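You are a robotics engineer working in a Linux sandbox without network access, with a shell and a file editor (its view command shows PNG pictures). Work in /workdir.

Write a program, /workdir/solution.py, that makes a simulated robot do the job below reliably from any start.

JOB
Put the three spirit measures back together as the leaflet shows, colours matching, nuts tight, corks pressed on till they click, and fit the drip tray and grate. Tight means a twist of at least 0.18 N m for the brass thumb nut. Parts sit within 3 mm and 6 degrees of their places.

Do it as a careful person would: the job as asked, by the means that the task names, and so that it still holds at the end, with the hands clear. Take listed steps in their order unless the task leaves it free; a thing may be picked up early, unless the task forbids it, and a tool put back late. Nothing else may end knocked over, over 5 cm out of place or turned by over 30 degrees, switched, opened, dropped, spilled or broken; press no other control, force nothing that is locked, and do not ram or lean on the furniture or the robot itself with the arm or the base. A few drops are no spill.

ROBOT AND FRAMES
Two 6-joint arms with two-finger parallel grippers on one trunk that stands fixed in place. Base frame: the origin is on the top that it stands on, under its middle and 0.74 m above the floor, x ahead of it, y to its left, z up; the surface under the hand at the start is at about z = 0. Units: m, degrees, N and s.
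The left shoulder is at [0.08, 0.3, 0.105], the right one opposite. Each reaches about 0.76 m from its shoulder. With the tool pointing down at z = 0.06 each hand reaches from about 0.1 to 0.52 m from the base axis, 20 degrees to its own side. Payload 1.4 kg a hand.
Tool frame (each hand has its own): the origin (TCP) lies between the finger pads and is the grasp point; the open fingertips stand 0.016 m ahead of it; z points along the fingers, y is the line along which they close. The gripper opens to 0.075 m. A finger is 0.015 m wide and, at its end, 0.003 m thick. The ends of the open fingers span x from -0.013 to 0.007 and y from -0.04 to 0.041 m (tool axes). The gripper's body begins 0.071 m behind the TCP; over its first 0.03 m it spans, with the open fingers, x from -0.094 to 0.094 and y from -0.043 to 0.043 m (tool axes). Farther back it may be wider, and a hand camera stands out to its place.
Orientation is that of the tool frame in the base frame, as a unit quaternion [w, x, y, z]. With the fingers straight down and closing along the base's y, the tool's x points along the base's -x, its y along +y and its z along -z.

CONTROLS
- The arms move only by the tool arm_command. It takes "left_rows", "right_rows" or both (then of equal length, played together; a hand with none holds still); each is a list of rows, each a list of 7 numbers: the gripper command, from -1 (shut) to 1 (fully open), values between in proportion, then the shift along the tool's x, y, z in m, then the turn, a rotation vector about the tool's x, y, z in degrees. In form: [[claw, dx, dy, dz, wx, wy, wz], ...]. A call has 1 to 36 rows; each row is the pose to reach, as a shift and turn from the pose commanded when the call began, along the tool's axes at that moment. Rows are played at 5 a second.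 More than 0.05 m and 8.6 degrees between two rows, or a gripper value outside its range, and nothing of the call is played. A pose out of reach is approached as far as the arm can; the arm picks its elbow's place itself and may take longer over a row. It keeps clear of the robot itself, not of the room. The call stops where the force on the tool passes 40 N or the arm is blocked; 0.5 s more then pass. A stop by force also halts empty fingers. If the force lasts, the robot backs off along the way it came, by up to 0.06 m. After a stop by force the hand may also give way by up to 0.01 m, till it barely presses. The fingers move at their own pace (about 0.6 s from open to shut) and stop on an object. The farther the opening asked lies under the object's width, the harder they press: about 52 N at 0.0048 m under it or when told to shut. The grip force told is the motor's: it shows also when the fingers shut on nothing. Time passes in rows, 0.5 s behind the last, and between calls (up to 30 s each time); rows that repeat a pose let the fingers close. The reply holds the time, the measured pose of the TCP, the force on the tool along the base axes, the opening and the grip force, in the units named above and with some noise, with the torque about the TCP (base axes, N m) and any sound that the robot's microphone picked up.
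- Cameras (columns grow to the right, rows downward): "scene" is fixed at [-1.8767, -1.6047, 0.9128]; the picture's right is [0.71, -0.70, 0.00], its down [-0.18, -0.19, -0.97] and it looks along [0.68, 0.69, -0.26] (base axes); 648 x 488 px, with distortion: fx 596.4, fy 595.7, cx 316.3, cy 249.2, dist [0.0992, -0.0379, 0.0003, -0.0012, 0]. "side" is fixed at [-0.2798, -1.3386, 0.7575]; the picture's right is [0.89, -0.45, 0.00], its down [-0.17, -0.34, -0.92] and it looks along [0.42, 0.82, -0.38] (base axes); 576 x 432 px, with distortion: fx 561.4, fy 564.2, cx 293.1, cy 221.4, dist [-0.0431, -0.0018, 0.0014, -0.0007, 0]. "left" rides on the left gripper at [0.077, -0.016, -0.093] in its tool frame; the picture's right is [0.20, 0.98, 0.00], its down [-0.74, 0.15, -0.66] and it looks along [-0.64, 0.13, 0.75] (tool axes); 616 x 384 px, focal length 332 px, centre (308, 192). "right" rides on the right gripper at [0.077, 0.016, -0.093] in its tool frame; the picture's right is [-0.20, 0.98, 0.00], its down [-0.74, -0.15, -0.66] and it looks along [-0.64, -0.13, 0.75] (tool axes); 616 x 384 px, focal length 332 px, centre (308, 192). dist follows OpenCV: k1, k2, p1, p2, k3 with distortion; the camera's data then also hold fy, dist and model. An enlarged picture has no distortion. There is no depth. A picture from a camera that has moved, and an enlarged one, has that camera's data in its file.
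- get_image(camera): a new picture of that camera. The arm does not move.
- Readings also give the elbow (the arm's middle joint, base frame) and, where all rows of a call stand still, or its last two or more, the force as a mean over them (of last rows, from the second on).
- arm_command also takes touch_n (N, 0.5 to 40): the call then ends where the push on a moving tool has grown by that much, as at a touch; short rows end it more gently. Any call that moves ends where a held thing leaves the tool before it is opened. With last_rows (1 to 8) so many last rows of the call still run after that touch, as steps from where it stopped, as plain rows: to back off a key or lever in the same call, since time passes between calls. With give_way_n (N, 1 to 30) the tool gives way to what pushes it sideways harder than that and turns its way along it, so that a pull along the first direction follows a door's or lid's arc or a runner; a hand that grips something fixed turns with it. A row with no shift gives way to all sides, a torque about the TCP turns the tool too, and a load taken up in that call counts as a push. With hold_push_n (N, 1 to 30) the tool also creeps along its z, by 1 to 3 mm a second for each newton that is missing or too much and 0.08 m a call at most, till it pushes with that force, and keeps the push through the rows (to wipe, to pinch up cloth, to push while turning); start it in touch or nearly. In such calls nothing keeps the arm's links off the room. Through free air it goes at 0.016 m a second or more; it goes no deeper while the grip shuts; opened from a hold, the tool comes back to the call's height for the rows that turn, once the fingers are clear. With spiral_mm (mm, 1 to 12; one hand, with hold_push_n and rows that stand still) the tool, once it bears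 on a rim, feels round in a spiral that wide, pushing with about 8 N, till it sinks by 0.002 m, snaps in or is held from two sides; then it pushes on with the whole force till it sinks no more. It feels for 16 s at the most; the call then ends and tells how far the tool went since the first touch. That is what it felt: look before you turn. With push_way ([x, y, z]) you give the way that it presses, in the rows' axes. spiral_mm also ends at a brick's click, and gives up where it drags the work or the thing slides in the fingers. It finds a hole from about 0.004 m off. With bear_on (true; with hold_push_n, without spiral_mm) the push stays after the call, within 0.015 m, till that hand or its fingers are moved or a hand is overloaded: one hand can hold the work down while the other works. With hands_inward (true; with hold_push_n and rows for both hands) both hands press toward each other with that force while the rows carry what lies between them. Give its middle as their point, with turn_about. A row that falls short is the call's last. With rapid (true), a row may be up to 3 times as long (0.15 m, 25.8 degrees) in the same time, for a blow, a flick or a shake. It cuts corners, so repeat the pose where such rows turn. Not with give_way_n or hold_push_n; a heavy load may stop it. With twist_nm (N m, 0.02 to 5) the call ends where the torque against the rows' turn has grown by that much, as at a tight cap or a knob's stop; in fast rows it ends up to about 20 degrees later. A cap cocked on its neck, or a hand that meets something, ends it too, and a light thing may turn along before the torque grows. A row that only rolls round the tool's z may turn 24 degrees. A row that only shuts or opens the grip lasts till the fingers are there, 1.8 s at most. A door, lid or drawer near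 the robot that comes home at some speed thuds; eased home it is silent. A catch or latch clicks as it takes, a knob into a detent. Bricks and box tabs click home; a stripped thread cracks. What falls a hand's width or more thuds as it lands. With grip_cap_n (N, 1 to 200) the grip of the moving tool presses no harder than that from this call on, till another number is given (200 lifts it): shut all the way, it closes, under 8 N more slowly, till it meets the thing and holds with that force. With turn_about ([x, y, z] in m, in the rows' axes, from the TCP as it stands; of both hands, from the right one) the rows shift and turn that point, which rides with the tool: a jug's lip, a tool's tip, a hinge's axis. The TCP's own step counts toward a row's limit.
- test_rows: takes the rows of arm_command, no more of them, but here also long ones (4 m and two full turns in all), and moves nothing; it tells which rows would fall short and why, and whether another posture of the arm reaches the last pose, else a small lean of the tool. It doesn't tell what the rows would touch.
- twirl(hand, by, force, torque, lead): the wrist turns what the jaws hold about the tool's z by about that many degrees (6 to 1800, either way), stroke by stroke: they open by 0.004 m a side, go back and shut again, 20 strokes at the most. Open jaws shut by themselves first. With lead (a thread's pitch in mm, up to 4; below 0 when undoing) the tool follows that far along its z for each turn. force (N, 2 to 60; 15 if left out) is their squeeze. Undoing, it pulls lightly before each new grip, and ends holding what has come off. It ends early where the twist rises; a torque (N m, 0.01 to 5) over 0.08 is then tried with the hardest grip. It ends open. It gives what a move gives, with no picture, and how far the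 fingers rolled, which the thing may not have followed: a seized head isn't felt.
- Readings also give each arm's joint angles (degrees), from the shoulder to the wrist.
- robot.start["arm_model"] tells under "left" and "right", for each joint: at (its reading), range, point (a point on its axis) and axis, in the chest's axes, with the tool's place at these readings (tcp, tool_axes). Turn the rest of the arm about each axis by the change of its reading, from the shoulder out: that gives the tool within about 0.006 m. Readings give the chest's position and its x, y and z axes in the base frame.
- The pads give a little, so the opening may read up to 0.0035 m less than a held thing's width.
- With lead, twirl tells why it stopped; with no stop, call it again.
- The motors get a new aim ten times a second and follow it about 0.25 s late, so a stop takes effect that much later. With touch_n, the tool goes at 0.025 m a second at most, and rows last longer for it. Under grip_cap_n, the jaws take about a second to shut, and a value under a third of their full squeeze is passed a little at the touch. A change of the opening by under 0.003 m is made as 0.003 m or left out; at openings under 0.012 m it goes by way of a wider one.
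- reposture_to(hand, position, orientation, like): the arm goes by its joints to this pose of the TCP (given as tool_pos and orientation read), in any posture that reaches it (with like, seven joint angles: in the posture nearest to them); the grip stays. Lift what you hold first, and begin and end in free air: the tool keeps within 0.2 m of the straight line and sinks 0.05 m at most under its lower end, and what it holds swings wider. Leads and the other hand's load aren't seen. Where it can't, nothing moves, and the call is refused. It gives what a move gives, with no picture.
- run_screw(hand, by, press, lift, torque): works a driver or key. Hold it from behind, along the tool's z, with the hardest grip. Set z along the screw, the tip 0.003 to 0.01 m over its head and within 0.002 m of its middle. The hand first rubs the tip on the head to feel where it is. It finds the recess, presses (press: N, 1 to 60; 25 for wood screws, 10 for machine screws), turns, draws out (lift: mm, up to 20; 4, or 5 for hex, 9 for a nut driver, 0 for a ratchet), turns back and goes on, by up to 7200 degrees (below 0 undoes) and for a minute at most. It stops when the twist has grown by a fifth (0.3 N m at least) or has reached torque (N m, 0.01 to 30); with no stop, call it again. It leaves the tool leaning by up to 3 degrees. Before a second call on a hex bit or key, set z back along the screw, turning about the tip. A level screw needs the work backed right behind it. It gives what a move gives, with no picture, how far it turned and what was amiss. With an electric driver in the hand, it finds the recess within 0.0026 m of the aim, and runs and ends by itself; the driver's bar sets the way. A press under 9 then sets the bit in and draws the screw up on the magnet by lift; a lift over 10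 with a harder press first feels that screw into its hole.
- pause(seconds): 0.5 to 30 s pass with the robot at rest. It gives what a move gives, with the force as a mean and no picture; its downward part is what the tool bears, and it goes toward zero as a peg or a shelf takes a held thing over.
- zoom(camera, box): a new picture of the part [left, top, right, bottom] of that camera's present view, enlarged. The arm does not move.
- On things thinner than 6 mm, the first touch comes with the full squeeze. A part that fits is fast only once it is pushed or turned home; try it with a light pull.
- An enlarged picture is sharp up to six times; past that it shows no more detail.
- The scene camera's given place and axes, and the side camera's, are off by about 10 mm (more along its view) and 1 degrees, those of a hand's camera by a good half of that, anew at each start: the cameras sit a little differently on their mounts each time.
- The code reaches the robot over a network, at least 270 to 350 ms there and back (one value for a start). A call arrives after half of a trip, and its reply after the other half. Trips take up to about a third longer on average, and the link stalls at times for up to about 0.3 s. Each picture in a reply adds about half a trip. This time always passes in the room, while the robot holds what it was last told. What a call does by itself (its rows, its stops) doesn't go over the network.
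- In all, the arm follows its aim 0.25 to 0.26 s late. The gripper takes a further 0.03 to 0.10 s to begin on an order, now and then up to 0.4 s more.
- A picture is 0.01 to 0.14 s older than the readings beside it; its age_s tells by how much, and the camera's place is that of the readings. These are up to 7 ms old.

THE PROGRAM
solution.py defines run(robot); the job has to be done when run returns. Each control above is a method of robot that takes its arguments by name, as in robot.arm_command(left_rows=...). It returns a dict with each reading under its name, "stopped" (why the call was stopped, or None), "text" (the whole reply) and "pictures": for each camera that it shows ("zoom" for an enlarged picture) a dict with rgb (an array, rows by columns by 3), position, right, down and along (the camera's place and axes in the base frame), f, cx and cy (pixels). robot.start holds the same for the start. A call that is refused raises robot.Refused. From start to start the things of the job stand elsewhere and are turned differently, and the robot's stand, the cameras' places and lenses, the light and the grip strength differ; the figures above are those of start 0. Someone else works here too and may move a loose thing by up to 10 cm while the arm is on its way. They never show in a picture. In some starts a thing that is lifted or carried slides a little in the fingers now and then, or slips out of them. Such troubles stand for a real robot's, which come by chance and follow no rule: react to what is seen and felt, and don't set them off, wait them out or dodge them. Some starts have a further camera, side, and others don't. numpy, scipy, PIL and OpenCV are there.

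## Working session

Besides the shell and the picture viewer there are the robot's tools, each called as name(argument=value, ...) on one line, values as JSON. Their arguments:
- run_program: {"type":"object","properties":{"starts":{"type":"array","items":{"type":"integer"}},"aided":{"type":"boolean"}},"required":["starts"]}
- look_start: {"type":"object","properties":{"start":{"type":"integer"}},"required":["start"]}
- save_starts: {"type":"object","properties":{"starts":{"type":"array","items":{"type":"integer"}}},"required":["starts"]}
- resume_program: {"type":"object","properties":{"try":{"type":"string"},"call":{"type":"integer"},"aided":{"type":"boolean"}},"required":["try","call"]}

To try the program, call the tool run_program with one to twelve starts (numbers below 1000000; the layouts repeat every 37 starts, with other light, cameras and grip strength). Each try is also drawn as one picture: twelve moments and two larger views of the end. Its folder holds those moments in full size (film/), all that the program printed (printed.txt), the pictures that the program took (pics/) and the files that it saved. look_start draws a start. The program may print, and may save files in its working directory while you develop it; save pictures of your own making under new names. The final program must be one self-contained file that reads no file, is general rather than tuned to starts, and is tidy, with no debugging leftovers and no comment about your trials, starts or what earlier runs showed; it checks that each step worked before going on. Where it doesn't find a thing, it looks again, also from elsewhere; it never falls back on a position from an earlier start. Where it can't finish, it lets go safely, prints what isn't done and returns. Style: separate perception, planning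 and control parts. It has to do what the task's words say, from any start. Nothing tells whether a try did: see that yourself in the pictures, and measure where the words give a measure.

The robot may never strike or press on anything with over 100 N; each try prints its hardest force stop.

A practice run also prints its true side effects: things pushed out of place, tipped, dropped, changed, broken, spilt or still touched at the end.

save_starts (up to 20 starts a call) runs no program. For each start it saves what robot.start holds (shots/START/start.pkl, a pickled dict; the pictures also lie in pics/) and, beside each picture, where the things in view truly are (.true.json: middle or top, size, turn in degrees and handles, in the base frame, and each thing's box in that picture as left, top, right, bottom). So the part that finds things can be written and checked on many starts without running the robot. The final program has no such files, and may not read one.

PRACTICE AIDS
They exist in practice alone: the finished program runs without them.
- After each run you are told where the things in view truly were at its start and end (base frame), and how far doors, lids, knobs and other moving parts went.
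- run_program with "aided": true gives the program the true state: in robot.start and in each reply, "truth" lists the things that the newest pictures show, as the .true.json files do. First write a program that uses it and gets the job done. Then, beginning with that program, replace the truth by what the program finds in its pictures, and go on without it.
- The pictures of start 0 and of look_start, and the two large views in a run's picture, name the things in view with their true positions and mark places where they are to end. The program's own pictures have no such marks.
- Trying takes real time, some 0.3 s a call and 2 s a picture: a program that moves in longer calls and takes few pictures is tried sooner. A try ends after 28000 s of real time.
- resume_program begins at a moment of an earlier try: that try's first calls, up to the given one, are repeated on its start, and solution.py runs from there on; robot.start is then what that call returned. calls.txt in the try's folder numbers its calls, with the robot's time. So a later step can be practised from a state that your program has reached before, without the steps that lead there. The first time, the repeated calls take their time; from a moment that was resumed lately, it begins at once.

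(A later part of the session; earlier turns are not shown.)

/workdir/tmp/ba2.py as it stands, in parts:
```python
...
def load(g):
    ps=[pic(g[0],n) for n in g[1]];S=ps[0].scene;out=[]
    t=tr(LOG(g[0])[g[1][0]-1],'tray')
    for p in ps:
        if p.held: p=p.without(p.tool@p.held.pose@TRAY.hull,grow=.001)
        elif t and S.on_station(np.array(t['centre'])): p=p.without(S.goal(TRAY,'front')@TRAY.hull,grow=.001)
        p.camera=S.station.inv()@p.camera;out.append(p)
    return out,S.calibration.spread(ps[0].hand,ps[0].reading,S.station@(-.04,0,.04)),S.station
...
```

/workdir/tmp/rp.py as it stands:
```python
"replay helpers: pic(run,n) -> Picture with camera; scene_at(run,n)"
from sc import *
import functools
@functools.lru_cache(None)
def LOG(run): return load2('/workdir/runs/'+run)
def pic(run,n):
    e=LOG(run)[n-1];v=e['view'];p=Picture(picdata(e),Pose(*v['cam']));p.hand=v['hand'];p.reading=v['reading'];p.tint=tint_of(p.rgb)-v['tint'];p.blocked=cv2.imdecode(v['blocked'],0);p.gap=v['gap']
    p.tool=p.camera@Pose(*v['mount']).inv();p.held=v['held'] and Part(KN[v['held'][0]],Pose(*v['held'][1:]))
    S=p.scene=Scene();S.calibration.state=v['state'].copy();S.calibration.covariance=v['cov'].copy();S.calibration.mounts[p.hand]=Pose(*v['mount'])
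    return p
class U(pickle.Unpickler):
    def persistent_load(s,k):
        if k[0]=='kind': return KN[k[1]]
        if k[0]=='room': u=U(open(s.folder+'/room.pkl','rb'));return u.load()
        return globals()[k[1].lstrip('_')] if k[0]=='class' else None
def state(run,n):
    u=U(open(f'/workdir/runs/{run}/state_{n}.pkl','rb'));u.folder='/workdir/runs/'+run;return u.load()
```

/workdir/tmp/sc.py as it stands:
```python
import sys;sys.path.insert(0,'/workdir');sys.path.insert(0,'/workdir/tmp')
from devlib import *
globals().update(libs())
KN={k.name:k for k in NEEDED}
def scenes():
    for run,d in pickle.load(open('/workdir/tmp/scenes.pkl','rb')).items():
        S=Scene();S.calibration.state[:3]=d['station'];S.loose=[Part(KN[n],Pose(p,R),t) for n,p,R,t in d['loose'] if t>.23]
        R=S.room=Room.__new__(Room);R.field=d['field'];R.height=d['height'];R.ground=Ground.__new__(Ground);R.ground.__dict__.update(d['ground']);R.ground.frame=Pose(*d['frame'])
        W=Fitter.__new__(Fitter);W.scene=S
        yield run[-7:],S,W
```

run_program(starts=[20,21,22,23,24,25,26,27,28,29,30,31])

```text
start 20: the program ran to its end; ended at 2030 s after 1059 calls; force stops 0; side effects: none; picture: runs/035_start20/film.png
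truly, at the start (base frame, m): orange seal ring middle [0.469, 0.232, 0.004], turned 154.0 degrees; blue float middle [0.459, 0.379, 0.009], turned 57.0 degrees; red-banded sight tube middle [0.601, 0.212, 0.028], turned -1.0 degrees; red measure head middle [-0.002, -0.148, 0.01], turned 3.0 degrees; orange seal ring middle [0.371, 0.289, 0.004], turned 159.0 degrees; green-banded sight tube middle [0.639, 0.156, 0.035], turned -118.0 degrees; green measure head middle [0.083, -0.06, 0.01], turned 127.0 degrees; orange seal ring middle [0.355, 0.393, 0.004], turned 8.0 degrees; yellow-banded sight tube middle [0.727, 0.177, 0.045], turned -43.0 degrees; yellow measure head middle [0.081, 0.077, 0.01], turned -155.0 degrees; black drip tray middle [0.59, 0.351, 0.009], turned 46.0 degrees; steel drip grate middle [0.236, -0.233, 0.013], turned -141.0 degrees; brass thumb nut middle [0.185, 0.229, 0.006], turned -144.0 degrees; bottle cork middle [0.144, 0.026, 0.012], turned 77.0 degrees; bottle cork middle [0.037, 0.139, 0.012], turned 22.0 degrees; brass thumb nut middle [-0.106, -0.002, 0.006], turned 22.0 degrees
truly, at the end (base frame, m): orange seal ring middle [0.35, 0.075, 0.082], turned -22.0 degrees; red-banded sight tube middle [0.411, 0.135, 0.113], turned -26.0 degrees; red measure head middle [0.41, 0.135, 0.144], turned 179.0 degrees; orange seal ring middle [0.41, 0.135, 0.082], turned 147.0 degrees; blue float middle [0.41, 0.134, 0.103], turned 97.0 degrees; green-banded sight tube middle [0.349, 0.074, 0.12], turned -162.0 degrees; green measure head middle [0.35, 0.075, 0.158], turned -130.0 degrees; orange seal ring middle [0.29, 0.014, 0.082], turned -78.0 degrees; yellow-banded sight tube middle [0.291, 0.014, 0.13], turned -60.0 degrees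; black drip tray middle [0.59, 0.351, 0.009], turned 46.0 degrees; steel drip grate middle [0.236, -0.233, 0.013], turned -141.0 degrees; brass thumb nut middle [0.41, 0.134, 0.16], turned 36.0 degrees; bottle cork middle [0.037, 0.139, 0.012], turned 22.0 degrees; brass thumb nut middle [-0.104, -0.008, 0.013], turned 33.0 degrees; leaflet middle [0.312, -0.38, 0.133], turned -138.0 degrees
Stopped, because the left arm was held up: out of reach. Not done: nut (yellow), cork (red), cork (green), cork (yellow), tray (front), grate (front).
While clearing the hands: the left arm was held up: out of reach.
While clearing the hands: the left arm has no free way.
t=2030 calls=1059 p: out of reach; 1036 the left arm was held up: out of reach; 1038 the left arm was held up: out of reach; 1039 the left arm was held up: out of reach; 1041 the left arm was held up: out of reach; 1043 the left arm was held up: out of reach; 1044 the left arm was held up: out of reach; 1045 the left arm was held up: out of reach; 1046 the left arm was held up: out of reach; 1047 the left arm was held up: out of reach; 1048 the left arm was held up: out of reach; 1049 the left arm was held up: out of reach; 1051 the left arm was held up: out of reach; 1053 the left arm was held up: out of reach

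start 21: the program ran to its end; ended at 1405 s after 779 calls; force stops 0; side effects: none; picture: runs/035_start21/film.png
truly, at the start (base frame, m): orange seal ring middle [0.468, 0.113, 0.004], turned -128.0 degrees; red-banded sight tube middle [0.55, 0.059, 0.028], turned 163.0 degrees; red measure head middle [0.421, -0.125, 0.01], turned 150.0 degrees; orange seal ring middle [0.13, 0.219, 0.004], turned -16.0 degrees; blue float middle [0.307, 0.285, 0.009], turned 9.0 degrees; green-banded sight tube middle [0.132, 0.08, 0.035], turned -105.0 degrees; green measure head middle [0.466, -0.231, 0.01], turned -38.0 degrees; orange seal ring middle [0.225, 0.233, 0.004], turned 132.0 degrees; blue float middle [0.535, 0.182, 0.009], turned 155.0 degrees; yellow-banded sight tube middle [0.161, -0.039, 0.045], turned 87.0 degrees; yellow measure head middle [0.211, -0.377, 0.01], turned 68.0 degrees; black drip tray middle [0.578, -0.073, 0.009], turned -5.0 degrees; steel drip grate middle [0.392, -0.501, 0.013], turned -173.0 degrees; brass thumb nut middle [0.118, -0.401, 0.006], turned -19.0 degrees; bottle cork middle [0.348, -0.289, 0.012], turned 147.0 degrees; brass thumb nut middle [0.196, -0.156, 0.006], turned -158.0 degrees
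truly, at the end (base frame, m): orange seal ring middle [0.345, -0.135, 0.082], turned 128.0 degrees; blue float middle [0.345, 0.035, 0.103], turned -23.0 degrees; red-banded sight tube middle [0.345, 0.035, 0.113], turned 103.0 degrees; red measure head middle [0.345, 0.036, 0.144], turned -158.0 degrees; orange seal ring middle [0.345, 0.036, 0.082], turned 165.0 degrees; blue float middle [0.345, -0.135, 0.103], turned -29.0 degrees; green-banded sight tube middle [0.345, -0.05, 0.12], turned -147.0 degrees; green measure head middle [0.345, -0.049, 0.158], turned 9.0 degrees; orange seal ring middle [0.346, -0.05, 0.082], turned 90.0 degrees; blue float middle [0.345, -0.05, 0.103], turned 123.0 degrees; yellow-banded sight tube middle [0.345, -0.134, 0.13], turned -4.0 degrees; yellow measure head middle [0.345, -0.134, 0.178], turned -96.0 degrees; black drip tray middle [0.578, -0.073, 0.009], turned -5.0 degrees; steel drip grate middle [0.392, -0.501, 0.013], turned -173.0 degrees; brass thumb nut middle [0.118, -0.401, 0.006], turned -19.0 degrees; bottle cork middle [0.348, -0.289, 0.012], turned 147.0 degrees
Stopped, because the right arm was held up: out of reach. Not done: nut (green), nut (yellow), cork (red), cork (green), cork (yellow), tray (front), grate (front).
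t=1405 calls=779 p: out of reach; 753 the right arm was held up: out of reach; 755 the right arm was held up: out of reach; 757 the right arm was held up: out of reach; 759 the right arm was held up: out of reach; 761 the right arm was held up: out of reach; 763 the right arm was held up: out of reach; 765 the right arm was held up: out of reach; 767 the right arm was held up: out of reach; 769 the right arm was held up: out of reach; 771 the right arm was held up: out of reach; 773 the right arm was held up: out of reach; 775 the right arm was held up: out of reach; 777 the right arm was held up: out of reach

start 22: the program ran to its end; ended at 2255 s after 1247 calls; force stops 0; side effects: none; picture: runs/035_start22/film.png
truly, at the start (base frame, m): orange seal ring middle [0.357, 0.28, 0.004], turned 162.0 degrees; blue float middle [0.516, 0.054, 0.009], turned -43.0 degrees; red-banded sight tube middle [0.316, 0.171, 0.028], turned -54.0 degrees; red measure head middle [0.153, -0.229, 0.01], turned -173.0 degrees; orange seal ring middle [0.19, -0.021, 0.004], turned 85.0 degrees; blue float middle [0.207, 0.313, 0.009], turned -82.0 degrees; green-banded sight tube middle [0.444, 0.02, 0.035], turned -167.0 degrees; green measure head middle [0.225, -0.234, 0.01], turned -96.0 degrees; orange seal ring middle [0.587, 0.131, 0.004], turned -11.0 degrees; blue float middle [0.098, 0.013, 0.009], turned -16.0 degrees; yellow-banded sight tube middle [0.153, 0.205, 0.045], turned 87.0 degrees; yellow measure head middle [0.148, -0.094, 0.01], turned -44.0 degrees; black drip tray middle [0.455, 0.202, 0.009], turned -93.0 degrees; steel drip grate middle [0.456, -0.244, 0.013], turned -88.0 degrees; brass thumb nut middle [0.192, -0.382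, 0.006], turned 4.0 degrees; bottle cork middle [0.311, -0.305, 0.012], turned -116.0 degrees
truly, at the end (base frame, m): orange seal ring middle [0.346, -0.1, 0.082], turned -123.0 degrees; red-banded sight tube middle [0.345, -0.014, 0.113], turned -96.0 degrees; red measure head middle [0.344, -0.015, 0.144], turned -162.0 degrees; orange seal ring middle [0.346, -0.185, 0.082], turned 98.0 degrees; green-banded sight tube middle [0.345, -0.1, 0.12], turned 130.0 degrees; green measure head middle [0.346, -0.1, 0.158], turned -42.0 degrees; blue float middle [0.346, -0.1, 0.103], turned -125.0 degrees; yellow-banded sight tube middle [0.346, -0.185, 0.13], turned -16.0 degrees; black drip tray middle [0.274, -0.1, 0.014], turned -90.0 degrees; steel drip grate middle [0.275, -0.101, 0.022], turned -90.0 degrees; brass thumb nut middle [0.345, -0.1, 0.174], turned -97.0 degrees; bottle cork middle [0.345, -0.1, 0.2], turned -157.0 degrees; bottle cork middle [0.345, -0.185, 0.22], turned 180.0 degrees; brass thumb nut middle [0.345, -0.185, 0.194], turned -30.0 degrees; bottle cork middle [0.345, -0.015, 0.186], turned 120.0 degrees; grey cell cover middle [0.03, 0.62, 0.01], turned -90.0 degrees
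t=2254 calls=1247

start 23: the program ran to its end; ended at 2450 s after 1370 calls; force stops 0; side effects: none; picture: runs/035_start23/film.png
truly, at the start (base frame, m): orange seal ring middle [0.253, -0.278, 0.004], turned -23.0 degrees; blue float middle [0.18, 0.005, 0.009], turned 33.0 degrees; red-banded sight tube middle [0.623, 0.171, 0.028], turned 117.0 degrees; red measure head middle [0.381, -0.26, 0.01], turned 97.0 degrees; orange seal ring middle [0.177, 0.372, 0.004], turned 113.0 degrees; green-banded sight tube middle [0.354, 0.438, 0.035], turned 141.0 degrees; green measure head middle [0.532, -0.033, 0.01], turned -20.0 degrees; orange seal ring middle [0.344, 0.159, 0.004], turned -33.0 degrees; blue float middle [0.394, 0.268, 0.009], turned 142.0 degrees; yellow-banded sight tube middle [0.535, 0.05, 0.045], turned -159.0 degrees; yellow measure head middle [0.191, -0.116, 0.01], turned 123.0 degrees; black drip tray middle [0.468, 0.233, 0.009], turned -93.0 degrees; steel drip grate middle [0.509, -0.281, 0.013], turned 88.0 degrees; brass thumb nut middle [0.549, -0.117, 0.006], turned 150.0 degrees; bottle cork middle [0.464, -0.042, 0.012], turned 176.0 degrees; brass thumb nut middle [0.356, -0.317, 0.006], turned 2.0 degrees
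truly, at the end (base frame, m): orange seal ring middle [0.345, -0.051, 0.082], turned 28.0 degrees; blue float middle [0.344, 0.035, 0.103], turned 113.0 degrees; red-banded sight tube middle [0.344, 0.035, 0.113], turned 34.0 degrees; red measure head middle [0.345, 0.036, 0.144], turned -161.0 degrees; orange seal ring middle [0.345, -0.135, 0.082], turned -106.0 degrees; green-banded sight tube middle [0.345, -0.05, 0.12], turned 131.0 degrees; green measure head middle [0.346, -0.05, 0.158], turned -1.0 degrees; orange seal ring middle [0.345, 0.036, 0.082], turned 87.0 degrees; yellow-banded sight tube middle [0.345, -0.135, 0.13], turned 171.0 degrees; yellow measure head middle [0.345, -0.135, 0.178], turned 153.0 degrees; black drip tray middle [0.274, -0.05, 0.014], turned -90.0 degrees; steel drip grate middle [0.275, -0.05, 0.022], turned -90.0 degrees; brass thumb nut middle [0.345, -0.135, 0.194], turned 125.0 degrees; bottle cork middle [0.345, -0.135, 0.22], turned 154.0 degrees; brass thumb nut middle [0.345, 0.035, 0.16], turned 80.0 degrees; bottle cork middle [0.345, 0.035, 0.186], turned -158.0 degrees
t=2449 calls=1370 172 the ring is no longer there

start 24: the program ran to its end; ended at 2898 s after 1511 calls; force stops 0; side effects: none; picture: runs/035_start24/film.png
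truly, at the start (base frame, m): orange seal ring middle [0.503, -0.237, 0.004], turned -30.0 degrees; blue float middle [0.196, -0.187, 0.009], turned 51.0 degrees; red-banded sight tube middle [0.409, -0.02, 0.028], turned 99.0 degrees; red measure head middle [0.251, -0.502, 0.01], turned 73.0 degrees; orange seal ring middle [0.214, -0.003, 0.004], turned 158.0 degrees; green-banded sight tube middle [0.168, 0.091, 0.035], turned -17.0 degrees; green measure head middle [0.161, -0.252, 0.01], turned -143.0 degrees; orange seal ring middle [0.255, 0.219, 0.004], turned -145.0 degrees; blue float middle [0.413, -0.102, 0.009], turned -100.0 degrees; yellow-banded sight tube middle [0.407, -0.355, 0.045], turned 6.0 degrees; yellow measure head middle [0.122, -0.399, 0.01], turned -54.0 degrees; black drip tray middle [0.547, 0.032, 0.009], turned -84.0 degrees; steel drip grate middle [0.342, -0.733, 0.013], turned -147.0 degrees; brass thumb nut middle [0.418, -0.407, 0.006], turned -91.0 degrees; bottle cork middle [0.464, -0.565, 0.012], turned -31.0 degrees; brass thumb nut middle [0.041, -0.468, 0.006], turned 58.0 degrees
truly, at the end (base frame, m): orange seal ring middle [0.345, -0.165, 0.082], turned 3.0 degrees; blue float middle [0.346, -0.165, 0.103], turned 88.0 degrees; red-banded sight tube middle [0.344, -0.165, 0.113], turned 88.0 degrees; red measure head middle [0.344, -0.165, 0.144], turned -22.0 degrees; orange seal ring middle [0.346, -0.25, 0.082], turned 120.0 degrees; blue float middle [0.344, -0.335, 0.103], turned 56.0 degrees; green-banded sight tube middle [0.346, -0.25, 0.12], turned -123.0 degrees; green measure head middle [0.345, -0.249, 0.158], turned -73.0 degrees; orange seal ring middle [0.345, -0.335, 0.082], turned 132.0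 degrees; blue float middle [0.344, -0.25, 0.103], turned -100.0 degrees; yellow-banded sight tube middle [0.346, -0.335, 0.13], turned -65.0 degrees; yellow measure head middle [0.346, -0.335, 0.178], turned 156.0 degrees; black drip tray middle [0.274, -0.249, 0.014], turned -90.0 degrees; steel drip grate middle [0.342, -0.733, 0.013], turned -147.0 degrees; brass thumb nut middle [0.345, -0.25, 0.174], turned -168.0 degrees; bottle cork middle [0.345, -0.25, 0.2], turned 101.0 degrees
Stopped, because neither hand can get a useful grip on the grate. Not done: grate (front).
t=2897 calls=1511  grate; 1469 neither hand can get a useful grip on the grate; 1473 neither hand can get a useful grip on the grate; 1477 neither hand can get a useful grip on the grate; 1481 neither hand can get a useful grip on the grate; 1485 neither hand can get a useful grip on the grate; 1489 neither hand can get a useful grip on the grate; 1493 neither hand can get a useful grip on the grate; 1497 neither hand can get a useful grip on the grate; 1501 neither hand can get a useful grip on the grate; 1505 neither hand can get a useful grip on the grate; 1509 neither hand can get a useful grip on the grate

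start 25: the program ran to its end; ended at 908 s after 409 calls; force stops 0; side effects: none; picture: runs/035_start25/film.png
truly, at the start (base frame, m): orange seal ring middle [0.255, -0.248, 0.004], turned -53.0 degrees; red measure head middle [0.651, -0.398, 0.01], turned 93.0 degrees; green-banded sight tube middle [0.376, 0.08, 0.035], turned -26.0 degrees; orange seal ring middle [0.15, 0.225, 0.004], turned -14.0 degrees; yellow-banded sight tube middle [0.144, 0.039, 0.045], turned -40.0 degrees; yellow measure head middle [0.603, -0.469, 0.01], turned -86.0 degrees; black drip tray middle [0.299, 0.296, 0.009], turned -69.0 degrees; steel drip grate middle [0.586, -0.201, 0.013], turned -50.0 degrees; brass thumb nut middle [0.501, -0.352, 0.006], turned -57.0 degrees; bottle cork middle [0.242, -0.176, 0.012], turned -54.0 degrees; brass thumb nut middle [0.587, -0.096, 0.006], turned 78.0 degrees; brass thumb nut middle [0.439, -0.254, 0.006], turned -60.0 degrees; bottle cork middle [0.421, -0.502, 0.012], turned -61.0 degrees; leaflet middle [0.791, -0.096, 0.133], turned -47.0 degrees
truly, at the end (base frame, m): 
Stopped, because the left arm was held up: out of reach. Not done: float (yellow), red tube (red), green tube (green), yellow tube (yellow), red head (red), green head (green), yellow head (yellow), nut (red), nut (green), nut (yellow), cork (red), cork (green), cork (yellow), tray (front), grate (front).
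t=907 calls=409 m was held up: out of reach; 324 the left arm was held up: out of reach; 336 the left arm was held up: out of reach; 345 the left arm was held up: out of reach; 356 the left arm was held up: out of reach; 365 the left arm was held up: out of reach; 377 the left arm was held up: out of reach; 382 neither hand can get a useful grip on the float; 386 neither hand can get a useful grip on the float; 390 neither hand can get a useful grip on the float; 394 neither hand can get a useful grip on the float; 398 neither hand can get a useful grip on the float; 406 the left arm was held up: out of reach

start 26: the program ran to its end; ended at 543 s after 324 calls; force stops 0; side effects: none; picture: runs/035_start26/film.png
truly, at the start (base frame, m): orange seal ring middle [0.499, 0.203, 0.004], turned 91.0 degrees; blue float middle [0.277, 0.271, 0.009], turned 141.0 degrees; red-banded sight tube middle [0.218, 0.193, 0.028], turned 0.0 degrees; orange seal ring middle [0.341, 0.271, 0.004], turned 142.0 degrees; blue float middle [0.481, 0.0, 0.009], turned 67.0 degrees; green-banded sight tube middle [0.438, 0.286, 0.035], turned 143.0 degrees; orange seal ring middle [0.43, 0.431, 0.004], turned 54.0 degrees; blue float middle [0.129, 0.288, 0.009], turned 4.0 degrees; yellow-banded sight tube middle [0.256, 0.387, 0.045], turned 18.0 degrees; yellow measure head middle [0.199, -0.03, 0.01], turned 103.0 degrees; black drip tray middle [0.521, 0.398, 0.009], turned -88.0 degrees; steel drip grate middle [0.424, -0.243, 0.013], turned -85.0 degrees; brass thumb nut middle [0.119, -0.134, 0.006], turned -103.0 degrees; bottle cork middle [0.574, 0.007, 0.012], turned 44.0 degrees; brass thumb nut middle [0.23, -0.352, 0.006], turned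 103.0 degrees; bottle cork middle [0.443, -0.059, 0.012], turned -15.0 degrees
truly, at the end (base frame, m): orange seal ring middle [0.346, 0.05, 0.082], turned 50.0 degrees; red-banded sight tube middle [0.218, 0.193, 0.028], turned 0.0 degrees; orange seal ring middle [0.345, 0.135, 0.082], turned 152.0 degrees; blue float middle [0.345, 0.049, 0.103], turned 80.0 degrees; green-banded sight tube middle [0.438, 0.286, 0.035], turned 143.0 degrees; green measure head middle [0.339, -0.138, 0.01], turned 104.0 degrees; orange seal ring middle [0.346, -0.035, 0.082], turned 115.0 degrees; blue float middle [0.129, 0.288, 0.009], turned 4.0 degrees; yellow-banded sight tube middle [0.256, 0.387, 0.045], turned 18.0 degrees; yellow measure head middle [0.199, -0.03, 0.01], turned 103.0 degrees; black drip tray middle [0.521, 0.398, 0.009], turned -88.0 degrees; steel drip grate middle [0.424, -0.243, 0.013], turned -85.0 degrees; bottle cork middle [0.574, 0.007, 0.012], turned 44.0 degrees; bottle cork middle [0.443, -0.059, 0.012], turned -15.0 degrees; brass thumb nut middle [0.066, -0.135, 0.006], turned -150.0 degrees
Stopped, because neither hand can get a useful grip on the float. Not done: float (yellow), red tube (red), green tube (green), yellow tube (yellow), red head (red), green head (green), yellow head (yellow), nut (red), nut (green), nut (yellow), cork (red), cork (green), cork (yellow), tray (front), grate (front).
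t=542 calls=324 grip on the float; 290 neither hand can get a useful grip on the float; 294 neither hand can get a useful grip on the float; 298 neither hand can get a useful grip on the float; 302 neither hand can get a useful grip on the float; 305 neither hand can get a useful grip on the float; 308 neither hand can get a useful grip on the float; 311 neither hand can get a useful grip on the float; 314 neither hand can get a useful grip on the float; 317 neither hand can get a useful grip on the float; 320 neither hand can get a useful grip on the float; 323 neither hand can get a useful grip on the float

start 27: the program ran to its end; ended at 2680 s after 1434 calls; force stops 1, the hardest at 44 N; side effects: bank nut is still touched; picture: runs/035_start27/film.png
truly, at the start (base frame, m): orange seal ring middle [0.382, 0.431, 0.004], turned 139.0 degrees; blue float middle [0.585, 0.33, 0.009], turned -179.0 degrees; red-banded sight tube middle [0.287, 0.458, 0.028], turned -38.0 degrees; red measure head middle [0.119, -0.13, 0.01], turned 11.0 degrees; orange seal ring middle [0.197, 0.207, 0.004], turned -135.0 degrees; blue float middle [0.431, 0.153, 0.009], turned -106.0 degrees; green-banded sight tube middle [0.312, 0.314, 0.035], turned 167.0 degrees; green measure head middle [0.235, -0.413, 0.01], turned 136.0 degrees; orange seal ring middle [0.222, 0.357, 0.004], turned 8.0 degrees; blue float middle [0.536, 0.285, 0.009], turned -119.0 degrees; yellow-banded sight tube middle [0.476, 0.368, 0.045], turned -167.0 degrees; yellow measure head middle [0.316, -0.152, 0.01], turned 102.0 degrees; black drip tray middle [0.56, 0.146, 0.009], turned 55.0 degrees; steel drip grate middle [0.462, -0.148, 0.013], turned 96.0 degrees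; brass thumb nut middle [0.224, -0.282, 0.006], turned -132.0 degrees; bottle cork middle [0.321, -0.262, 0.012], turned -107.0 degrees
truly, at the end (base frame, m): orange seal ring middle [0.345, 0.05, 0.082], turned -113.0 degrees; blue float middle [0.345, -0.035, 0.103], turned 100.0 degrees; red-banded sight tube middle [0.345, 0.135, 0.113], turned -110.0 degrees; red measure head middle [0.346, 0.135, 0.144], turned 152.0 degrees; orange seal ring middle [0.345, -0.035, 0.082], turned -179.0 degrees; blue float middle [0.345, 0.05, 0.103], turned -81.0 degrees; green-banded sight tube middle [0.345, 0.05, 0.12], turned 167.0 degrees; green measure head middle [0.345, 0.051, 0.158], turned -55.0 degrees; orange seal ring middle [0.345, 0.135, 0.082], turned -49.0 degrees; blue float middle [0.345, 0.136, 0.103], turned -147.0 degrees; yellow-banded sight tube middle [0.345, -0.035, 0.13], turned 130.0 degrees; yellow measure head middle [0.346, -0.035, 0.178], turned 72.0 degrees; black drip tray middle [0.56, 0.146, 0.009], turned 55.0 degrees; steel drip grate middle [0.462, -0.148, 0.013], turned 96.0 degrees; brass thumb nut middle [0.224, -0.282, 0.006], turned -132.0 degrees; bottle cork middle [0.321, -0.262, 0.012], turned -107.0 degrees
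Stopped, because the left arm was held up: out of reach. Not done: nut (red), nut (green), nut (yellow), cork (red), cork (green), cork (yellow), tray (front), grate (front).
While clearing the hands: the left arm was held up: out of reach.
While clearing the hands: the left arm was held up: out of reach.
t=2680 calls=1434 p: out of reach; 1420 the left arm was held up: out of reach; 1421 the left arm was held up: out of reach; 1422 the left arm was held up: out of reach; 1423 the left arm was held up: out of reach; 1424 the left arm was held up: out of reach; 1425 the left arm was held up: out of reach; 1426 the left arm was held up: out of reach; 1427 the left arm was held up: out of reach; 1428 the left arm was held up: out of reach; 1429 the left arm was held up: out of reach; 1430 the left arm was held up: out of reach; 1431 the left arm was held up: out of reach; 1432 the left arm was held up: out of reach

start 28: the program ran to its end; ended at 1113 s after 536 calls; force stops 0; side effects: none; picture: runs/035_start28/film.png
truly, at the start (base frame, m): orange seal ring middle [0.187, 0.023, 0.004], turned 19.0 degrees; blue float middle [0.422, 0.113, 0.009], turned 171.0 degrees; red-banded sight tube middle [0.223, 0.267, 0.028], turned -70.0 degrees; red measure head middle [0.118, -0.428, 0.01], turned 159.0 degrees; orange seal ring middle [0.241, 0.143, 0.004], turned 138.0 degrees; green-banded sight tube middle [0.388, 0.176, 0.035], turned 101.0 degrees; green measure head middle [0.181, -0.063, 0.01], turned 30.0 degrees; orange seal ring middle [0.295, 0.352, 0.004], turned -48.0 degrees; yellow-banded sight tube middle [0.405, 0.0, 0.045], turned 118.0 degrees; yellow measure head middle [0.36, -0.392, 0.01], turned -160.0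 degrees; black drip tray middle [0.557, 0.259, 0.009], turned 153.0 degrees; steel drip grate middle [0.444, -0.182, 0.013], turned 89.0 degrees; brass thumb nut middle [0.501, -0.227, 0.006], turned -113.0 degrees; bottle cork middle [0.398, -0.508, 0.012], turned -119.0 degrees; brass thumb nut middle [0.224, -0.276, 0.006], turned 79.0 degrees; bottle cork middle [0.195, -0.146, 0.012], turned 159.0 degrees
truly, at the end (base frame, m): orange seal ring middle [0.345, -0.135, 0.082], turned -38.0 degrees; blue float middle [0.345, -0.135, 0.103], turned 90.0 degrees; red-banded sight tube middle [0.345, 0.035, 0.114], turned -103.0 degrees; red measure head middle [0.118, -0.428, 0.01], turned 159.0 degrees; orange seal ring middle [0.345, 0.035, 0.082], turned 135.0 degrees; blue float middle [0.345, 0.035, 0.103], turned -110.0 degrees; green-banded sight tube middle [0.345, -0.05, 0.121], turned 97.0 degrees; green measure head middle [0.181, -0.063, 0.01], turned 30.0 degrees; orange seal ring middle [0.345, -0.049, 0.082], turned 20.0 degrees; blue float middle [0.345, -0.05, 0.103], turned -34.0 degrees; yellow-banded sight tube middle [0.405, 0.0, 0.045], turned 118.0 degrees; yellow measure head middle [0.36, -0.392, 0.01], turned -160.0 degrees; black drip tray middle [0.557, 0.259, 0.009], turned 153.0 degrees; steel drip grate middle [0.444, -0.182, 0.013], turned 89.0 degrees; brass thumb nut middle [0.501, -0.227, 0.006], turned -113.0 degrees; bottle cork middle [0.398, -0.508, 0.012], turned -119.0 degrees
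Stopped, because neither hand can get a useful grip on the yellow tube. Not done: yellow tube (yellow), red head (red), green head (green), yellow head (yellow), nut (red), nut (green), nut (yellow), cork (red), cork (green), cork (yellow), tray (front), grate (front).
t=1112 calls=536 be is no longer there; 441 the yellow tube is no longer there; 448 the yellow tube is no longer there; 455 the yellow tube is no longer there; 463 the yellow tube is no longer there; 470 the yellow tube is no longer there; 477 the yellow tube is no longer there; 485 the yellow tube is no longer there; 492 the yellow tube is no longer there; 499 the yellow tube is no longer there; 507 the yellow tube is no longer there; 514 the yellow tube is no longer there; 521 the yellow tube is no longer there; 529 the yellow tube is no longer there; 534 neither hand can get a useful grip on the yellow tube

start 29: the program ran to its end; ended at 7 s after 3 calls; force stops 0; side effects: none; picture: runs/035_start29/film.png
truly, at the start (base frame, m): orange seal ring middle [0.204, 0.412, 0.004], turned 53.0 degrees; blue float middle [0.154, 0.327, 0.009], turned -82.0 degrees; red-banded sight tube middle [0.519, 0.418, 0.028], turned -173.0 degrees; red measure head middle [0.08, -0.129, 0.01], turned 30.0 degrees; orange seal ring middle [0.329, 0.444, 0.004], turned 163.0 degrees; blue float middle [0.227, 0.568, 0.009], turned -26.0 degrees; green-banded sight tube middle [0.486, 0.208, 0.035], turned -57.0 degrees; green measure head middle [0.17, -0.098, 0.01], turned 84.0 degrees; orange seal ring middle [0.319, 0.571, 0.004], turned -152.0 degrees; blue float middle [0.336, 0.322, 0.009], turned -51.0 degrees; yellow-banded sight tube middle [0.128, 0.448, 0.045], turned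 15.0 degrees; yellow measure head middle [0.535, 0.122, 0.01], turned 173.0 degrees; black drip tray middle [0.487, 0.509, 0.009], turned 7.0 degrees; steel drip grate middle [0.456, -0.163, 0.013], turned 87.0 degrees; brass thumb nut middle [0.384, -0.224, 0.006], turned 27.0 degrees; bottle cork middle [0.467, 0.068, 0.012], turned 40.0 degrees
truly, at the end (base frame, m): orange seal ring middle [0.204, 0.412, 0.004], turned 53.0 degrees; blue float middle [0.154, 0.327, 0.009], turned -82.0 degrees; red-banded sight tube middle [0.519, 0.418, 0.028], turned -173.0 degrees; red measure head middle [0.08, -0.129, 0.01], turned 30.0 degrees; orange seal ring middle [0.329, 0.444, 0.004], turned 163.0 degrees; blue float middle [0.227, 0.568, 0.009], turned -26.0 degrees; green-banded sight tube middle [0.486, 0.208, 0.035], turned -57.0 degrees; green measure head middle [0.17, -0.098, 0.01], turned 84.0 degrees; orange seal ring middle [0.319, 0.571, 0.004], turned -152.0 degrees; blue float middle [0.336, 0.322, 0.009], turned -51.0 degrees; yellow-banded sight tube middle [0.128, 0.448, 0.045], turned 15.0 degrees; yellow measure head middle [0.535, 0.122, 0.01], turned 173.0 degrees; black drip tray middle [0.487, 0.509, 0.009], turned 7.0 degrees; steel drip grate middle [0.456, -0.163, 0.013], turned 87.0 degrees; brass thumb nut middle [0.384, -0.224, 0.006], turned 27.0 degrees; bottle cork middle [0.467, 0.068, 0.012], turned 40.0 degrees
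Stopped, because the left arm was held up: out of reach. Not done: ring (red), ring (green), ring (yellow), float (red), float (green), float (yellow), red tube (red), green tube (green), yellow tube (yellow), red head (red), green head (green), yellow head (yellow), nut (red), nut (green), nut (yellow), cork (red), cork (green), cork (yellow), tray (front), grate (front).
t=7 calls=3

start 30: the program ran to its end; ended at 3220 s after 1528 calls; force stops 0; side effects: none; picture: runs/035_start30/film.png
truly, at the start (base frame, m): orange seal ring middle [0.379, 0.083, 0.004], turned 31.0 degrees; red-banded sight tube middle [0.485, 0.151, 0.028], turned -140.0 degrees; red measure head middle [0.274, -0.264, 0.01], turned -110.0 degrees; orange seal ring middle [0.03, 0.16, 0.004], turned -18.0 degrees; blue float middle [0.164, 0.183, 0.009], turned -55.0 degrees; green-banded sight tube middle [0.1, 0.127, 0.035], turned -33.0 degrees; green measure head middle [0.358, -0.105, 0.01], turned 167.0 degrees; orange seal ring middle [0.225, 0.433, 0.004], turned 150.0 degrees; yellow-banded sight tube middle [0.254, 0.361, 0.045], turned 170.0 degrees; yellow measure head middle [0.1, -0.108, 0.01], turned 16.0 degrees; black drip tray middle [0.384, 0.285, 0.009], turned 92.0 degrees; steel drip grate middle [0.348, -0.349, 0.013], turned -88.0 degrees; brass thumb nut middle [0.039, -0.431, 0.006], turned 139.0 degrees; bottle cork middle [0.133, -0.257, 0.012], turned -84.0 degrees; brass thumb nut middle [0.083, -0.024, 0.006], turned 43.0 degrees; bottle cork middle [-0.022, -0.158, 0.012], turned -84.0 degrees
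truly, at the end (base frame, m): orange seal ring middle [0.246, 0.035, 0.082], turned -91.0 degrees; blue float middle [0.245, -0.135, 0.103], turned -170.0 degrees; red-banded sight tube middle [0.246, 0.035, 0.113], turned 162.0 degrees; red measure head middle [0.246, 0.035, 0.144], turned -110.0 degrees; orange seal ring middle [0.246, -0.05, 0.082], turned -36.0 degrees; blue float middle [0.245, -0.05, 0.103], turned -65.0 degrees; green-banded sight tube middle [0.246, -0.05, 0.12], turned -110.0 degrees; green measure head middle [0.246, -0.05, 0.158], turned -151.0 degrees; orange seal ring middle [0.245, -0.135, 0.082], turned 164.0 degrees; blue float middle [0.245, 0.035, 0.103], turned 163.0 degrees; yellow-banded sight tube middle [0.246, -0.135, 0.13], turned 161.0 degrees; yellow measure head middle [0.245, -0.136, 0.178], turned 45.0 degrees; black drip tray middle [0.384, 0.285, 0.009], turned 92.0 degrees; steel drip grate middle [0.348, -0.349, 0.013], turned -88.0 degrees; brass thumb nut middle [0.245, -0.05, 0.174], turned -41.0 degrees; bottle cork middle [0.133, -0.257, 0.012], turned -84.0 degrees
Stopped, because no nut is to be found. Not done: nut (yellow), cork (red), cork (green), cork (yellow), tray (front), grate (front).
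t=3219 calls=1528  623 the right arm was held up: out of reach; 968 no nut is to be found; 996 the fingers did not close on the nut; 1026 the left arm has no free way; 1084 no nut is to be found; 1109 the fingers did not close on the nut; 1136 the left arm has no free way; 1194 no nut is to be found; 1219 the fingers did not close on the nut; 1246 the left arm has no free way; 1304 no nut is to be found; 1329 the fingers did not close on the nut; 1356 the left arm has no free way; 1414 no nut is to be found; 1439 the fingers did not close on the nut; 1468 the left arm has no free way; 1526 no nut is to be found

start 31: the program ran to its end; ended at 2685 s after 1487 calls; force stops 0; side effects: none; picture: runs/035_start31/film.png
truly, at the start (base frame, m): orange seal ring middle [0.23, 0.019, 0.004], turned -59.0 degrees; blue float middle [0.263, 0.165, 0.009], turned -156.0 degrees; red-banded sight tube middle [0.133, -0.119, 0.028], turned -41.0 degrees; red measure head middle [0.2, -0.485, 0.01], turned 3.0 degrees; blue float middle [0.252, 0.257, 0.009], turned 95.0 degrees; green measure head middle [0.36, -0.426, 0.01], turned 136.0 degrees; orange seal ring middle [0.152, 0.035, 0.004], turned -47.0 degrees; blue float middle [0.474, -0.131, 0.009], turned 149.0 degrees; yellow-banded sight tube middle [0.5, -0.055, 0.045], turned 77.0 degrees; yellow measure head middle [0.417, -0.185, 0.01], turned 16.0 degrees; black drip tray middle [0.389, 0.091, 0.009], turned -173.0 degrees; steel drip grate middle [0.486, -0.434, 0.013], turned 70.0 degrees; brass thumb nut middle [0.152, -0.282, 0.006], turned 66.0 degrees; bottle cork middle [0.561, -0.115, 0.012], turned -130.0 degrees; brass thumb nut middle [0.486, -0.23, 0.006], turned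 -30.0 degrees; brass thumb nut middle [0.347, -0.534, 0.006], turned -21.0 degrees
truly, at the end (base frame, m): orange seal ring middle [0.345, -0.065, 0.082], turned -58.0 degrees; blue float middle [0.344, -0.15, 0.103], turned 166.0 degrees; red-banded sight tube middle [0.344, -0.065, 0.113], turned -25.0 degrees; red measure head middle [0.345, -0.064, 0.144], turned -87.0 degrees; orange seal ring middle [0.345, -0.235, 0.082], turned 121.0 degrees; blue float middle [0.345, -0.235, 0.103], turned 35.0 degrees; green-banded sight tube middle [0.344, -0.15, 0.12], turned 133.0 degrees; green measure head middle [0.345, -0.15, 0.158], turned 126.0 degrees; orange seal ring middle [0.345, -0.149, 0.082], turned 131.0 degrees; blue float middle [0.346, -0.065, 0.103], turned 109.0 degrees; yellow-banded sight tube middle [0.344, -0.235, 0.13], turned 19.0 degrees; yellow measure head middle [0.345, -0.235, 0.178], turned -20.0 degrees; black drip tray middle [0.274, -0.15, 0.014], turned 90.0 degrees; steel drip grate middle [0.273, -0.149, 0.022], turned 90.0 degrees; brass thumb nut middle [0.345, -0.15, 0.174], turned -156.0 degrees; bottle cork middle [0.345, -0.15, 0.2], turned 150.0 degrees
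t=2685 calls=1487 792 the left arm was held up: out of reach; 806 the left arm was held up: out of reach
```

```bash
cd /workdir; for r in runs/035*; do echo "== $r"; grep "  # " $r/notes.txt | cut -c1-260 | sed 's/^ *[0-9]* *# //' | sed 's/[0-9.]\+/N/g' | sort | uniq -c | sort -rn | head -4; done
```

```text
== runs/035_start20
     15 left hand out of reach, approached as far as the arm can: row N (row N: the arm would meet the robot's body; short by N m and N degrees)
      2 stopped in row N (left hand): the torque grew by the amount asked; the commanded pose is now the measured one
      2 stopped in row N (left hand): the force on the tool changed by as much as was asked; the commanded pose now lies on the row's line, as far along as the tool got
      1 stopped in row N (right hand): the held thing left the tool; the commanded pose is now the measured one
== runs/035_start21
     16 right hand out of reach, approached as far as the arm can: row N (row N: the arm would meet the robot's body; short by N m and N degrees)
      1 stopped in row N (right hand): the force on the tool changed by as much as was asked; the commanded pose now lies on the row's line, as far along as the tool got
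      1 stopped in row N (left hand): the torque grew by the amount asked; the commanded pose is now the measured one
      1 stopped in row N (left hand): the force on the tool changed by as much as was asked; the commanded pose now lies on the row's line, as far along as the tool got
== runs/035_start22
      3 heard: snap
      2 stopped in row N (right hand): the torque grew by the amount asked; the commanded pose is now the measured one
      1 stopped in row N (right hand): the force on the tool changed by as much as was asked; the commanded pose now lies on the row's line, as far along as the tool got
      1 stopped in row N (left hand): the torque grew by the amount asked; the commanded pose is now the measured one
== runs/035_start23
      3 heard: snap
      2 stopped in row N (right hand): the torque grew by the amount asked; the commanded pose is now the measured one
      2 stopped in row N (left hand): the force on the tool changed by as much as was asked; the commanded pose now lies on the row's line, as far along as the tool got
      1 stopped in row N (right hand): the force on the tool changed by as much as was asked; the commanded pose now lies on the row's line, as far along as the tool got
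== runs/035_start24
      4 stopped in row N (right hand): the torque grew by the amount asked; the commanded pose is now the measured one
      3 heard: snap
      2 stopped in row N (right hand): the force on the tool changed by as much as was asked; the commanded pose now lies on the row's line, as far along as the tool got
      2 right hand out of reach, approached as far as the arm can: row N (row N: the arm would meet the robot's body; short by N m and N degrees)
== runs/035_start25
     12 left hand out of reach, approached as far as the arm can: row N (row N: the arm would meet the robot's body; short by N m and N degrees)
      1 heard: thud | stopped in row N (left hand): the held thing left the tool; the commanded pose is now the measured one
== runs/035_start26
== runs/035_start27
     17 left hand out of reach, approached as far as the arm can: row N (row N: joint N at its end (N is at the shoulder); short by N m and N degrees)
      1 stopped in row N (left hand): the held thing left the tool; the commanded pose is now the measured one
      1 stopped in row N (left hand): the force on the tool passed its limit at N N (the readings are from after the stop); the commanded pose is now the measured one
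== runs/035_start28
== runs/035_start29
      1 left hand out of reach, approached as far as the arm can: row N (row N: joint N at its end (N is at the shoulder); short by N m and N degrees)
== runs/035_start30
      4 right hand out of reach, approached as far as the arm can: row N (row N: the arm would meet the robot's body; short by N m and N degrees)
      3 stopped in row N (left hand): the torque grew by the amount asked; the commanded pose is now the measured one
      1 stopped in row N (right hand): the force on the tool changed by as much as was asked; the commanded pose now lies on the row's line, as far along as the tool got
== runs/035_start31
      4 stopped in row N (right hand): the force on the tool changed by as much as was asked; the commanded pose now lies on the row's line, as far along as the tool got
      3 heard: snap
      2 stopped in row N (right hand): the torque grew by the amount asked; the commanded pose is now the measured one
      2 stopped in row N (left hand): the torque grew by the amount asked; the commanded pose is now the measured one
```

```bash
cd /workdir; cat > tmp/t1.py <<'E'
from rp import *
import glob
for run in sorted(glob.glob('/workdir/runs/03[35]_*')):
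    run=run.split('/')[-1];L=LOG(run);last=-9
    for n,e in enumerate(L,1):
        o=e.get('out',{})
        if 'out of reach' in o.get('text',''):
            if n-last>30:
                a=e['args'];h='right' if 'right_rows' in a else 'left';rows=np.array(a[h+'_rows'])
                print(run,n,h,len(rows),'q',o[h+'_joint angles'],'p',o[h+'_tool_pos'],[l[:230] for l in o['text'].split('\n') if 'out of reach' in l])
            last=n
E
cd tmp; python3 t1.py
```

```text
033_start45 112 right 4 q [122.8, 3.2, 0.0, 134.0, 66.2, 108.8, -42.5] p [0.0598, -0.1487, 0.0386] ["right hand out of reach, approached as far as the arm can: row 1 (row 1: the arm would meet the robot's body; short by 0.005 m and 0.0 degrees)"]
033_start48 153 right 4 q [71.3, 45.0, 0.0, 75.9, 56.6, 59.0, 91.9] p [0.09, 0.1728, 0.0238] ["right hand out of reach, approached as far as the arm can: row 1 (row 1: the arm would meet the robot's body; short by 0.018 m and 1.0 degrees)"]
033_start49 781 right 4 q [-126.5, 10.7, 0.0, 126.3, 79.3, 69.6, 24.8] p [0.0516, -0.4379, 0.0697] ["right hand out of reach, approached as far as the arm can: row 1 (row 1: the arm would meet the robot's body; short by 0.009 m and 0.0 degrees)"]
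033_start54 1097 left 13 q [82.6, 31.2, 0.0, 73.2, 32.6, 96.3, 34.1] p [0.1242, -0.2439, 0.1267] ['left hand out of reach, approached as far as the arm can: row 10 (row 10: the arm would meet the other arm; short by 0.013 m and 5.0 degrees)']
033_start55 455 left 16 q [-37.4, -32.6, 0.0, 92.8, 87.6, 89.5, 0.4] p [0.1814, 0.3905, 0.2749] ['left hand out of reach, approached as far as the arm can: row 16 (row 16: joint 4 at its end (1 is at the shoulder); short by 0.009 m and 1.0 degrees)']
035_start20 1034 left 4 q [125.0, 13.6, 0.0, 110.3, 57.0, 94.8, -112.5] p [-0.0863, -0.0036, 0.0382] ["left hand out of reach, approached as far as the arm can: row 1 (row 1: the arm would meet the robot's body; short by 0.005 m and 0.0 degrees)"]
035_start21 747 right 20 q [-112.8, 12.0, 0.0, 123.3, 79.6, 69.8, 27.7] p [0.0803, -0.4499, 0.0708] ["right hand out of reach, approached as far as the arm can: row 19 (row 19: the arm would meet the robot's body; short by 0.005 m and 5.0 degrees)"]
035_start24 590 right 4 q [-78.2, -3.1, 0.0, 128.9, 71.7, 84.0, 17.0] p [0.1157, -0.4186, 0.0596] ["right hand out of reach, approached as far as the arm can: row 3 (row 3: the arm would meet the robot's body; short by 0.008 m and 0.0 degrees)"]
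035_start24 688 right 18 q [-93.1, 2.9, 0.0, 124.3, 76.9, 78.4, 18.0] p [0.0997, -0.4334, 0.0717] ["right hand out of reach, approached as far as the arm can: row 18 (row 18: the arm would meet the robot's body; short by 0.006 m and 3.0 degrees)"]
035_start25 178 left 4 q [134.6, 17.4, 0.0, 124.4, 77.8, 104.6, -19.0] p [0.017, 0.1768, 0.0497] ["left hand out of reach, approached as far as the arm can: row 1 (row 1: the arm would meet the robot's body; short by 0.006 m and 1.0 degrees)"]
035_start25 282 left 4 q [137.4, -2.6, 0.0, 129.5, 76.8, 101.5, -29.0] p [0.0147, 0.1851, 0.0717] ["left hand out of reach, approached as far as the arm can: row 2 (row 2: the arm would meet the robot's body; short by 0.011 m and 0.0 degrees)"]
035_start27 1418 left 1 q [42.8, 8.1, 0.0, 85.6, 74.8, 120.3, 78.4] p [0.3446, 0.1003, 0.1746] ['left hand out of reach, approached as far as the arm can: row 1 (row 1: joint 4 at its end (1 is at the shoulder); short by 0.005 m and 2.0 degrees)']
035_start30 585 right 4 q [74.7, -10.9, 0.0, 137.7, 29.0, 59.0, -49.2] p [0.0766, -0.0225, 0.0406] ["right hand out of reach, approached as far as the arm can: row 3 (row 3: the arm would meet the robot's body; short by 0.007 m and 0.0 degrees)"]
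035_start31 792 left 4 q [81.0, 35.4, 0.0, 83.9, 17.5, 91.1, -2.4] p [0.151, -0.2409, 0.0476] ['left hand out of reach, approached as far as the arm can: row 2 (row 2: the arm would meet the other arm; short by 0.005 m and 0.0 degrees)']
```

```bash
cd /workdir; grep -ln "test_rows" src/*.py tmp/*.py tmp/src_v*/*.py runs/*/calls.txt 2>/dev/null | head; grep -h "test_rows" src/*.py tmp/*.py | head -5 | cut -c1-220; grep -n "FOLD" tmp/*.py | head -5 | cut -c1-200; python3 - <<'E'
import pickle
s=pickle.load(open('/workdir/shots/0/start.pkl','rb'))
print([k for k in s]); print(s['arm_model']['right']); print(s['text'][-900:])
E
```

```text
src/e9.py
tmp/src_v2/e9.py
tmp/src_v3/e9.py
tmp/src_v4/e9.py
tmp/src_v5/e9.py
tmp/src_v6/e9.py
tmp/src_v7/e9.py
tmp/src_v8/e9.py
runs/025_start0/calls.txt
runs/026_start0/calls.txt
            try: t=robot.test_rows(right_rows=[[.6,*map(float,p.p),*map(float,np.degrees(turn_of(p.R)))] for p in P])
tmp/e_1.py:4:"ARM_RADIUS = 0.044          # of the base column and the upper arm, as the hand has to respect them\nFOLD_LIMIT = np.radians(80)     # of the elbow's angle and 0.45 of the wrist's pitch 
tmp/e_1.py:6:"    return np.minimum((np.minimum(upper, column) - radii).min(1) - ARM_RADIUS, 0.23 * (FOLD_LIMIT - q[:, 2] - 0.45 * q[:, 3]))\n",
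['stopped', 'text', 'time_s', 'left_tool_pos', 'left_orientation', 'left_contact_force', 'left_wrist_torque', 'left_finger_gap', 'left_grip_force', 'left_joint angles', 'left_elbow', 'right_tool_pos', 'right_orientation', 'right_contact_force', 'right_wrist_torque', 'right_finger_gap', 'right_grip_force', 'right_joint angles', 'right_elbow', 'chest position', 'chest axes', 'pictures', 'arm_model']
{'at': [-0.11, 26.12, 0.0, 73.57, 81.75, 90.22, 0.03], 'range': [[-148.0, 173.0], [-88.0, 118.0], [0.0, 0.0], [2.0, 175.0], [-88.0, 88.0], [2.0, 178.0], [-118.0, 118.0]], 'point': [[0.06, -0.3, -0.0409], [0.08, -0.3, 0.0], [0.08, -0.3, 0.0], [0.1962, -0.3002, 0.2371], [0.4478, -0.3008, 0.255], [0.4855, -0.3009, 0.18], [0.4451, -0.3009, 0.1457]], 'axis': [[0.0, 0.0, 1.0], [0.002, 1.0, 0.0], [0.0, 0.0, 0.0], [0.002, 1.0, 0.0], [0.002, 1.0, 0.0], [-0.9997, 0.002, 0.0251], [-0.0252, -0.0038, -0.9997]], 'slides': [False, False, False, False, False, False, False], 'tcp': [0.3978, -0.3013, 0.0159], 'tool_axes': [[-0.9997, 0.0026, 0.0251], [0.0025, 1.0, -0.0038], [-0.0252, -0.0038, -0.9997]]}
time_s: 0.0
left_tool_pos: [0.398, 0.2956, 0.1159]
left_orientation: [-0.005, 0.0, 1.0, -0.003]
left_contact_force: [-0.3, -0.5, -0.6]
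left_wrist_torque: [-0.01, 0.0, -0.02]
left_finger_gap: 0.075
left_grip_force: 0.0
left_joint angles: [0.5, 25.3, 0.0, 75.8, 79.5, 89.6, 0.5]
left_elbow: [0.1929, 0.2991, 0.3441]
right_tool_pos: [0.3977, -0.3012, 0.1211]
right_orientation: [-0.012, 0.001, 1.0, -0.002]
right_contact_force: [0.2, -0.6, -0.2]
right_wrist_torque: [0.02, 0.0, 0.02]
right_finger_gap: 0.075
right_grip_force: 0.0
right_joint angles: [-0.1, 26.1, 0.0, 73.6, 81.8, 90.2, 0.0]
right_elbow: [0.1961, -0.3002, 0.3421]
chest position: [0.0001, -0.0001, 0.1051]
chest axes: [[1.0, 0.0, 0.0], [0.0, 1.0, 0.0], [0.0, 0.0, 1.0]]
```

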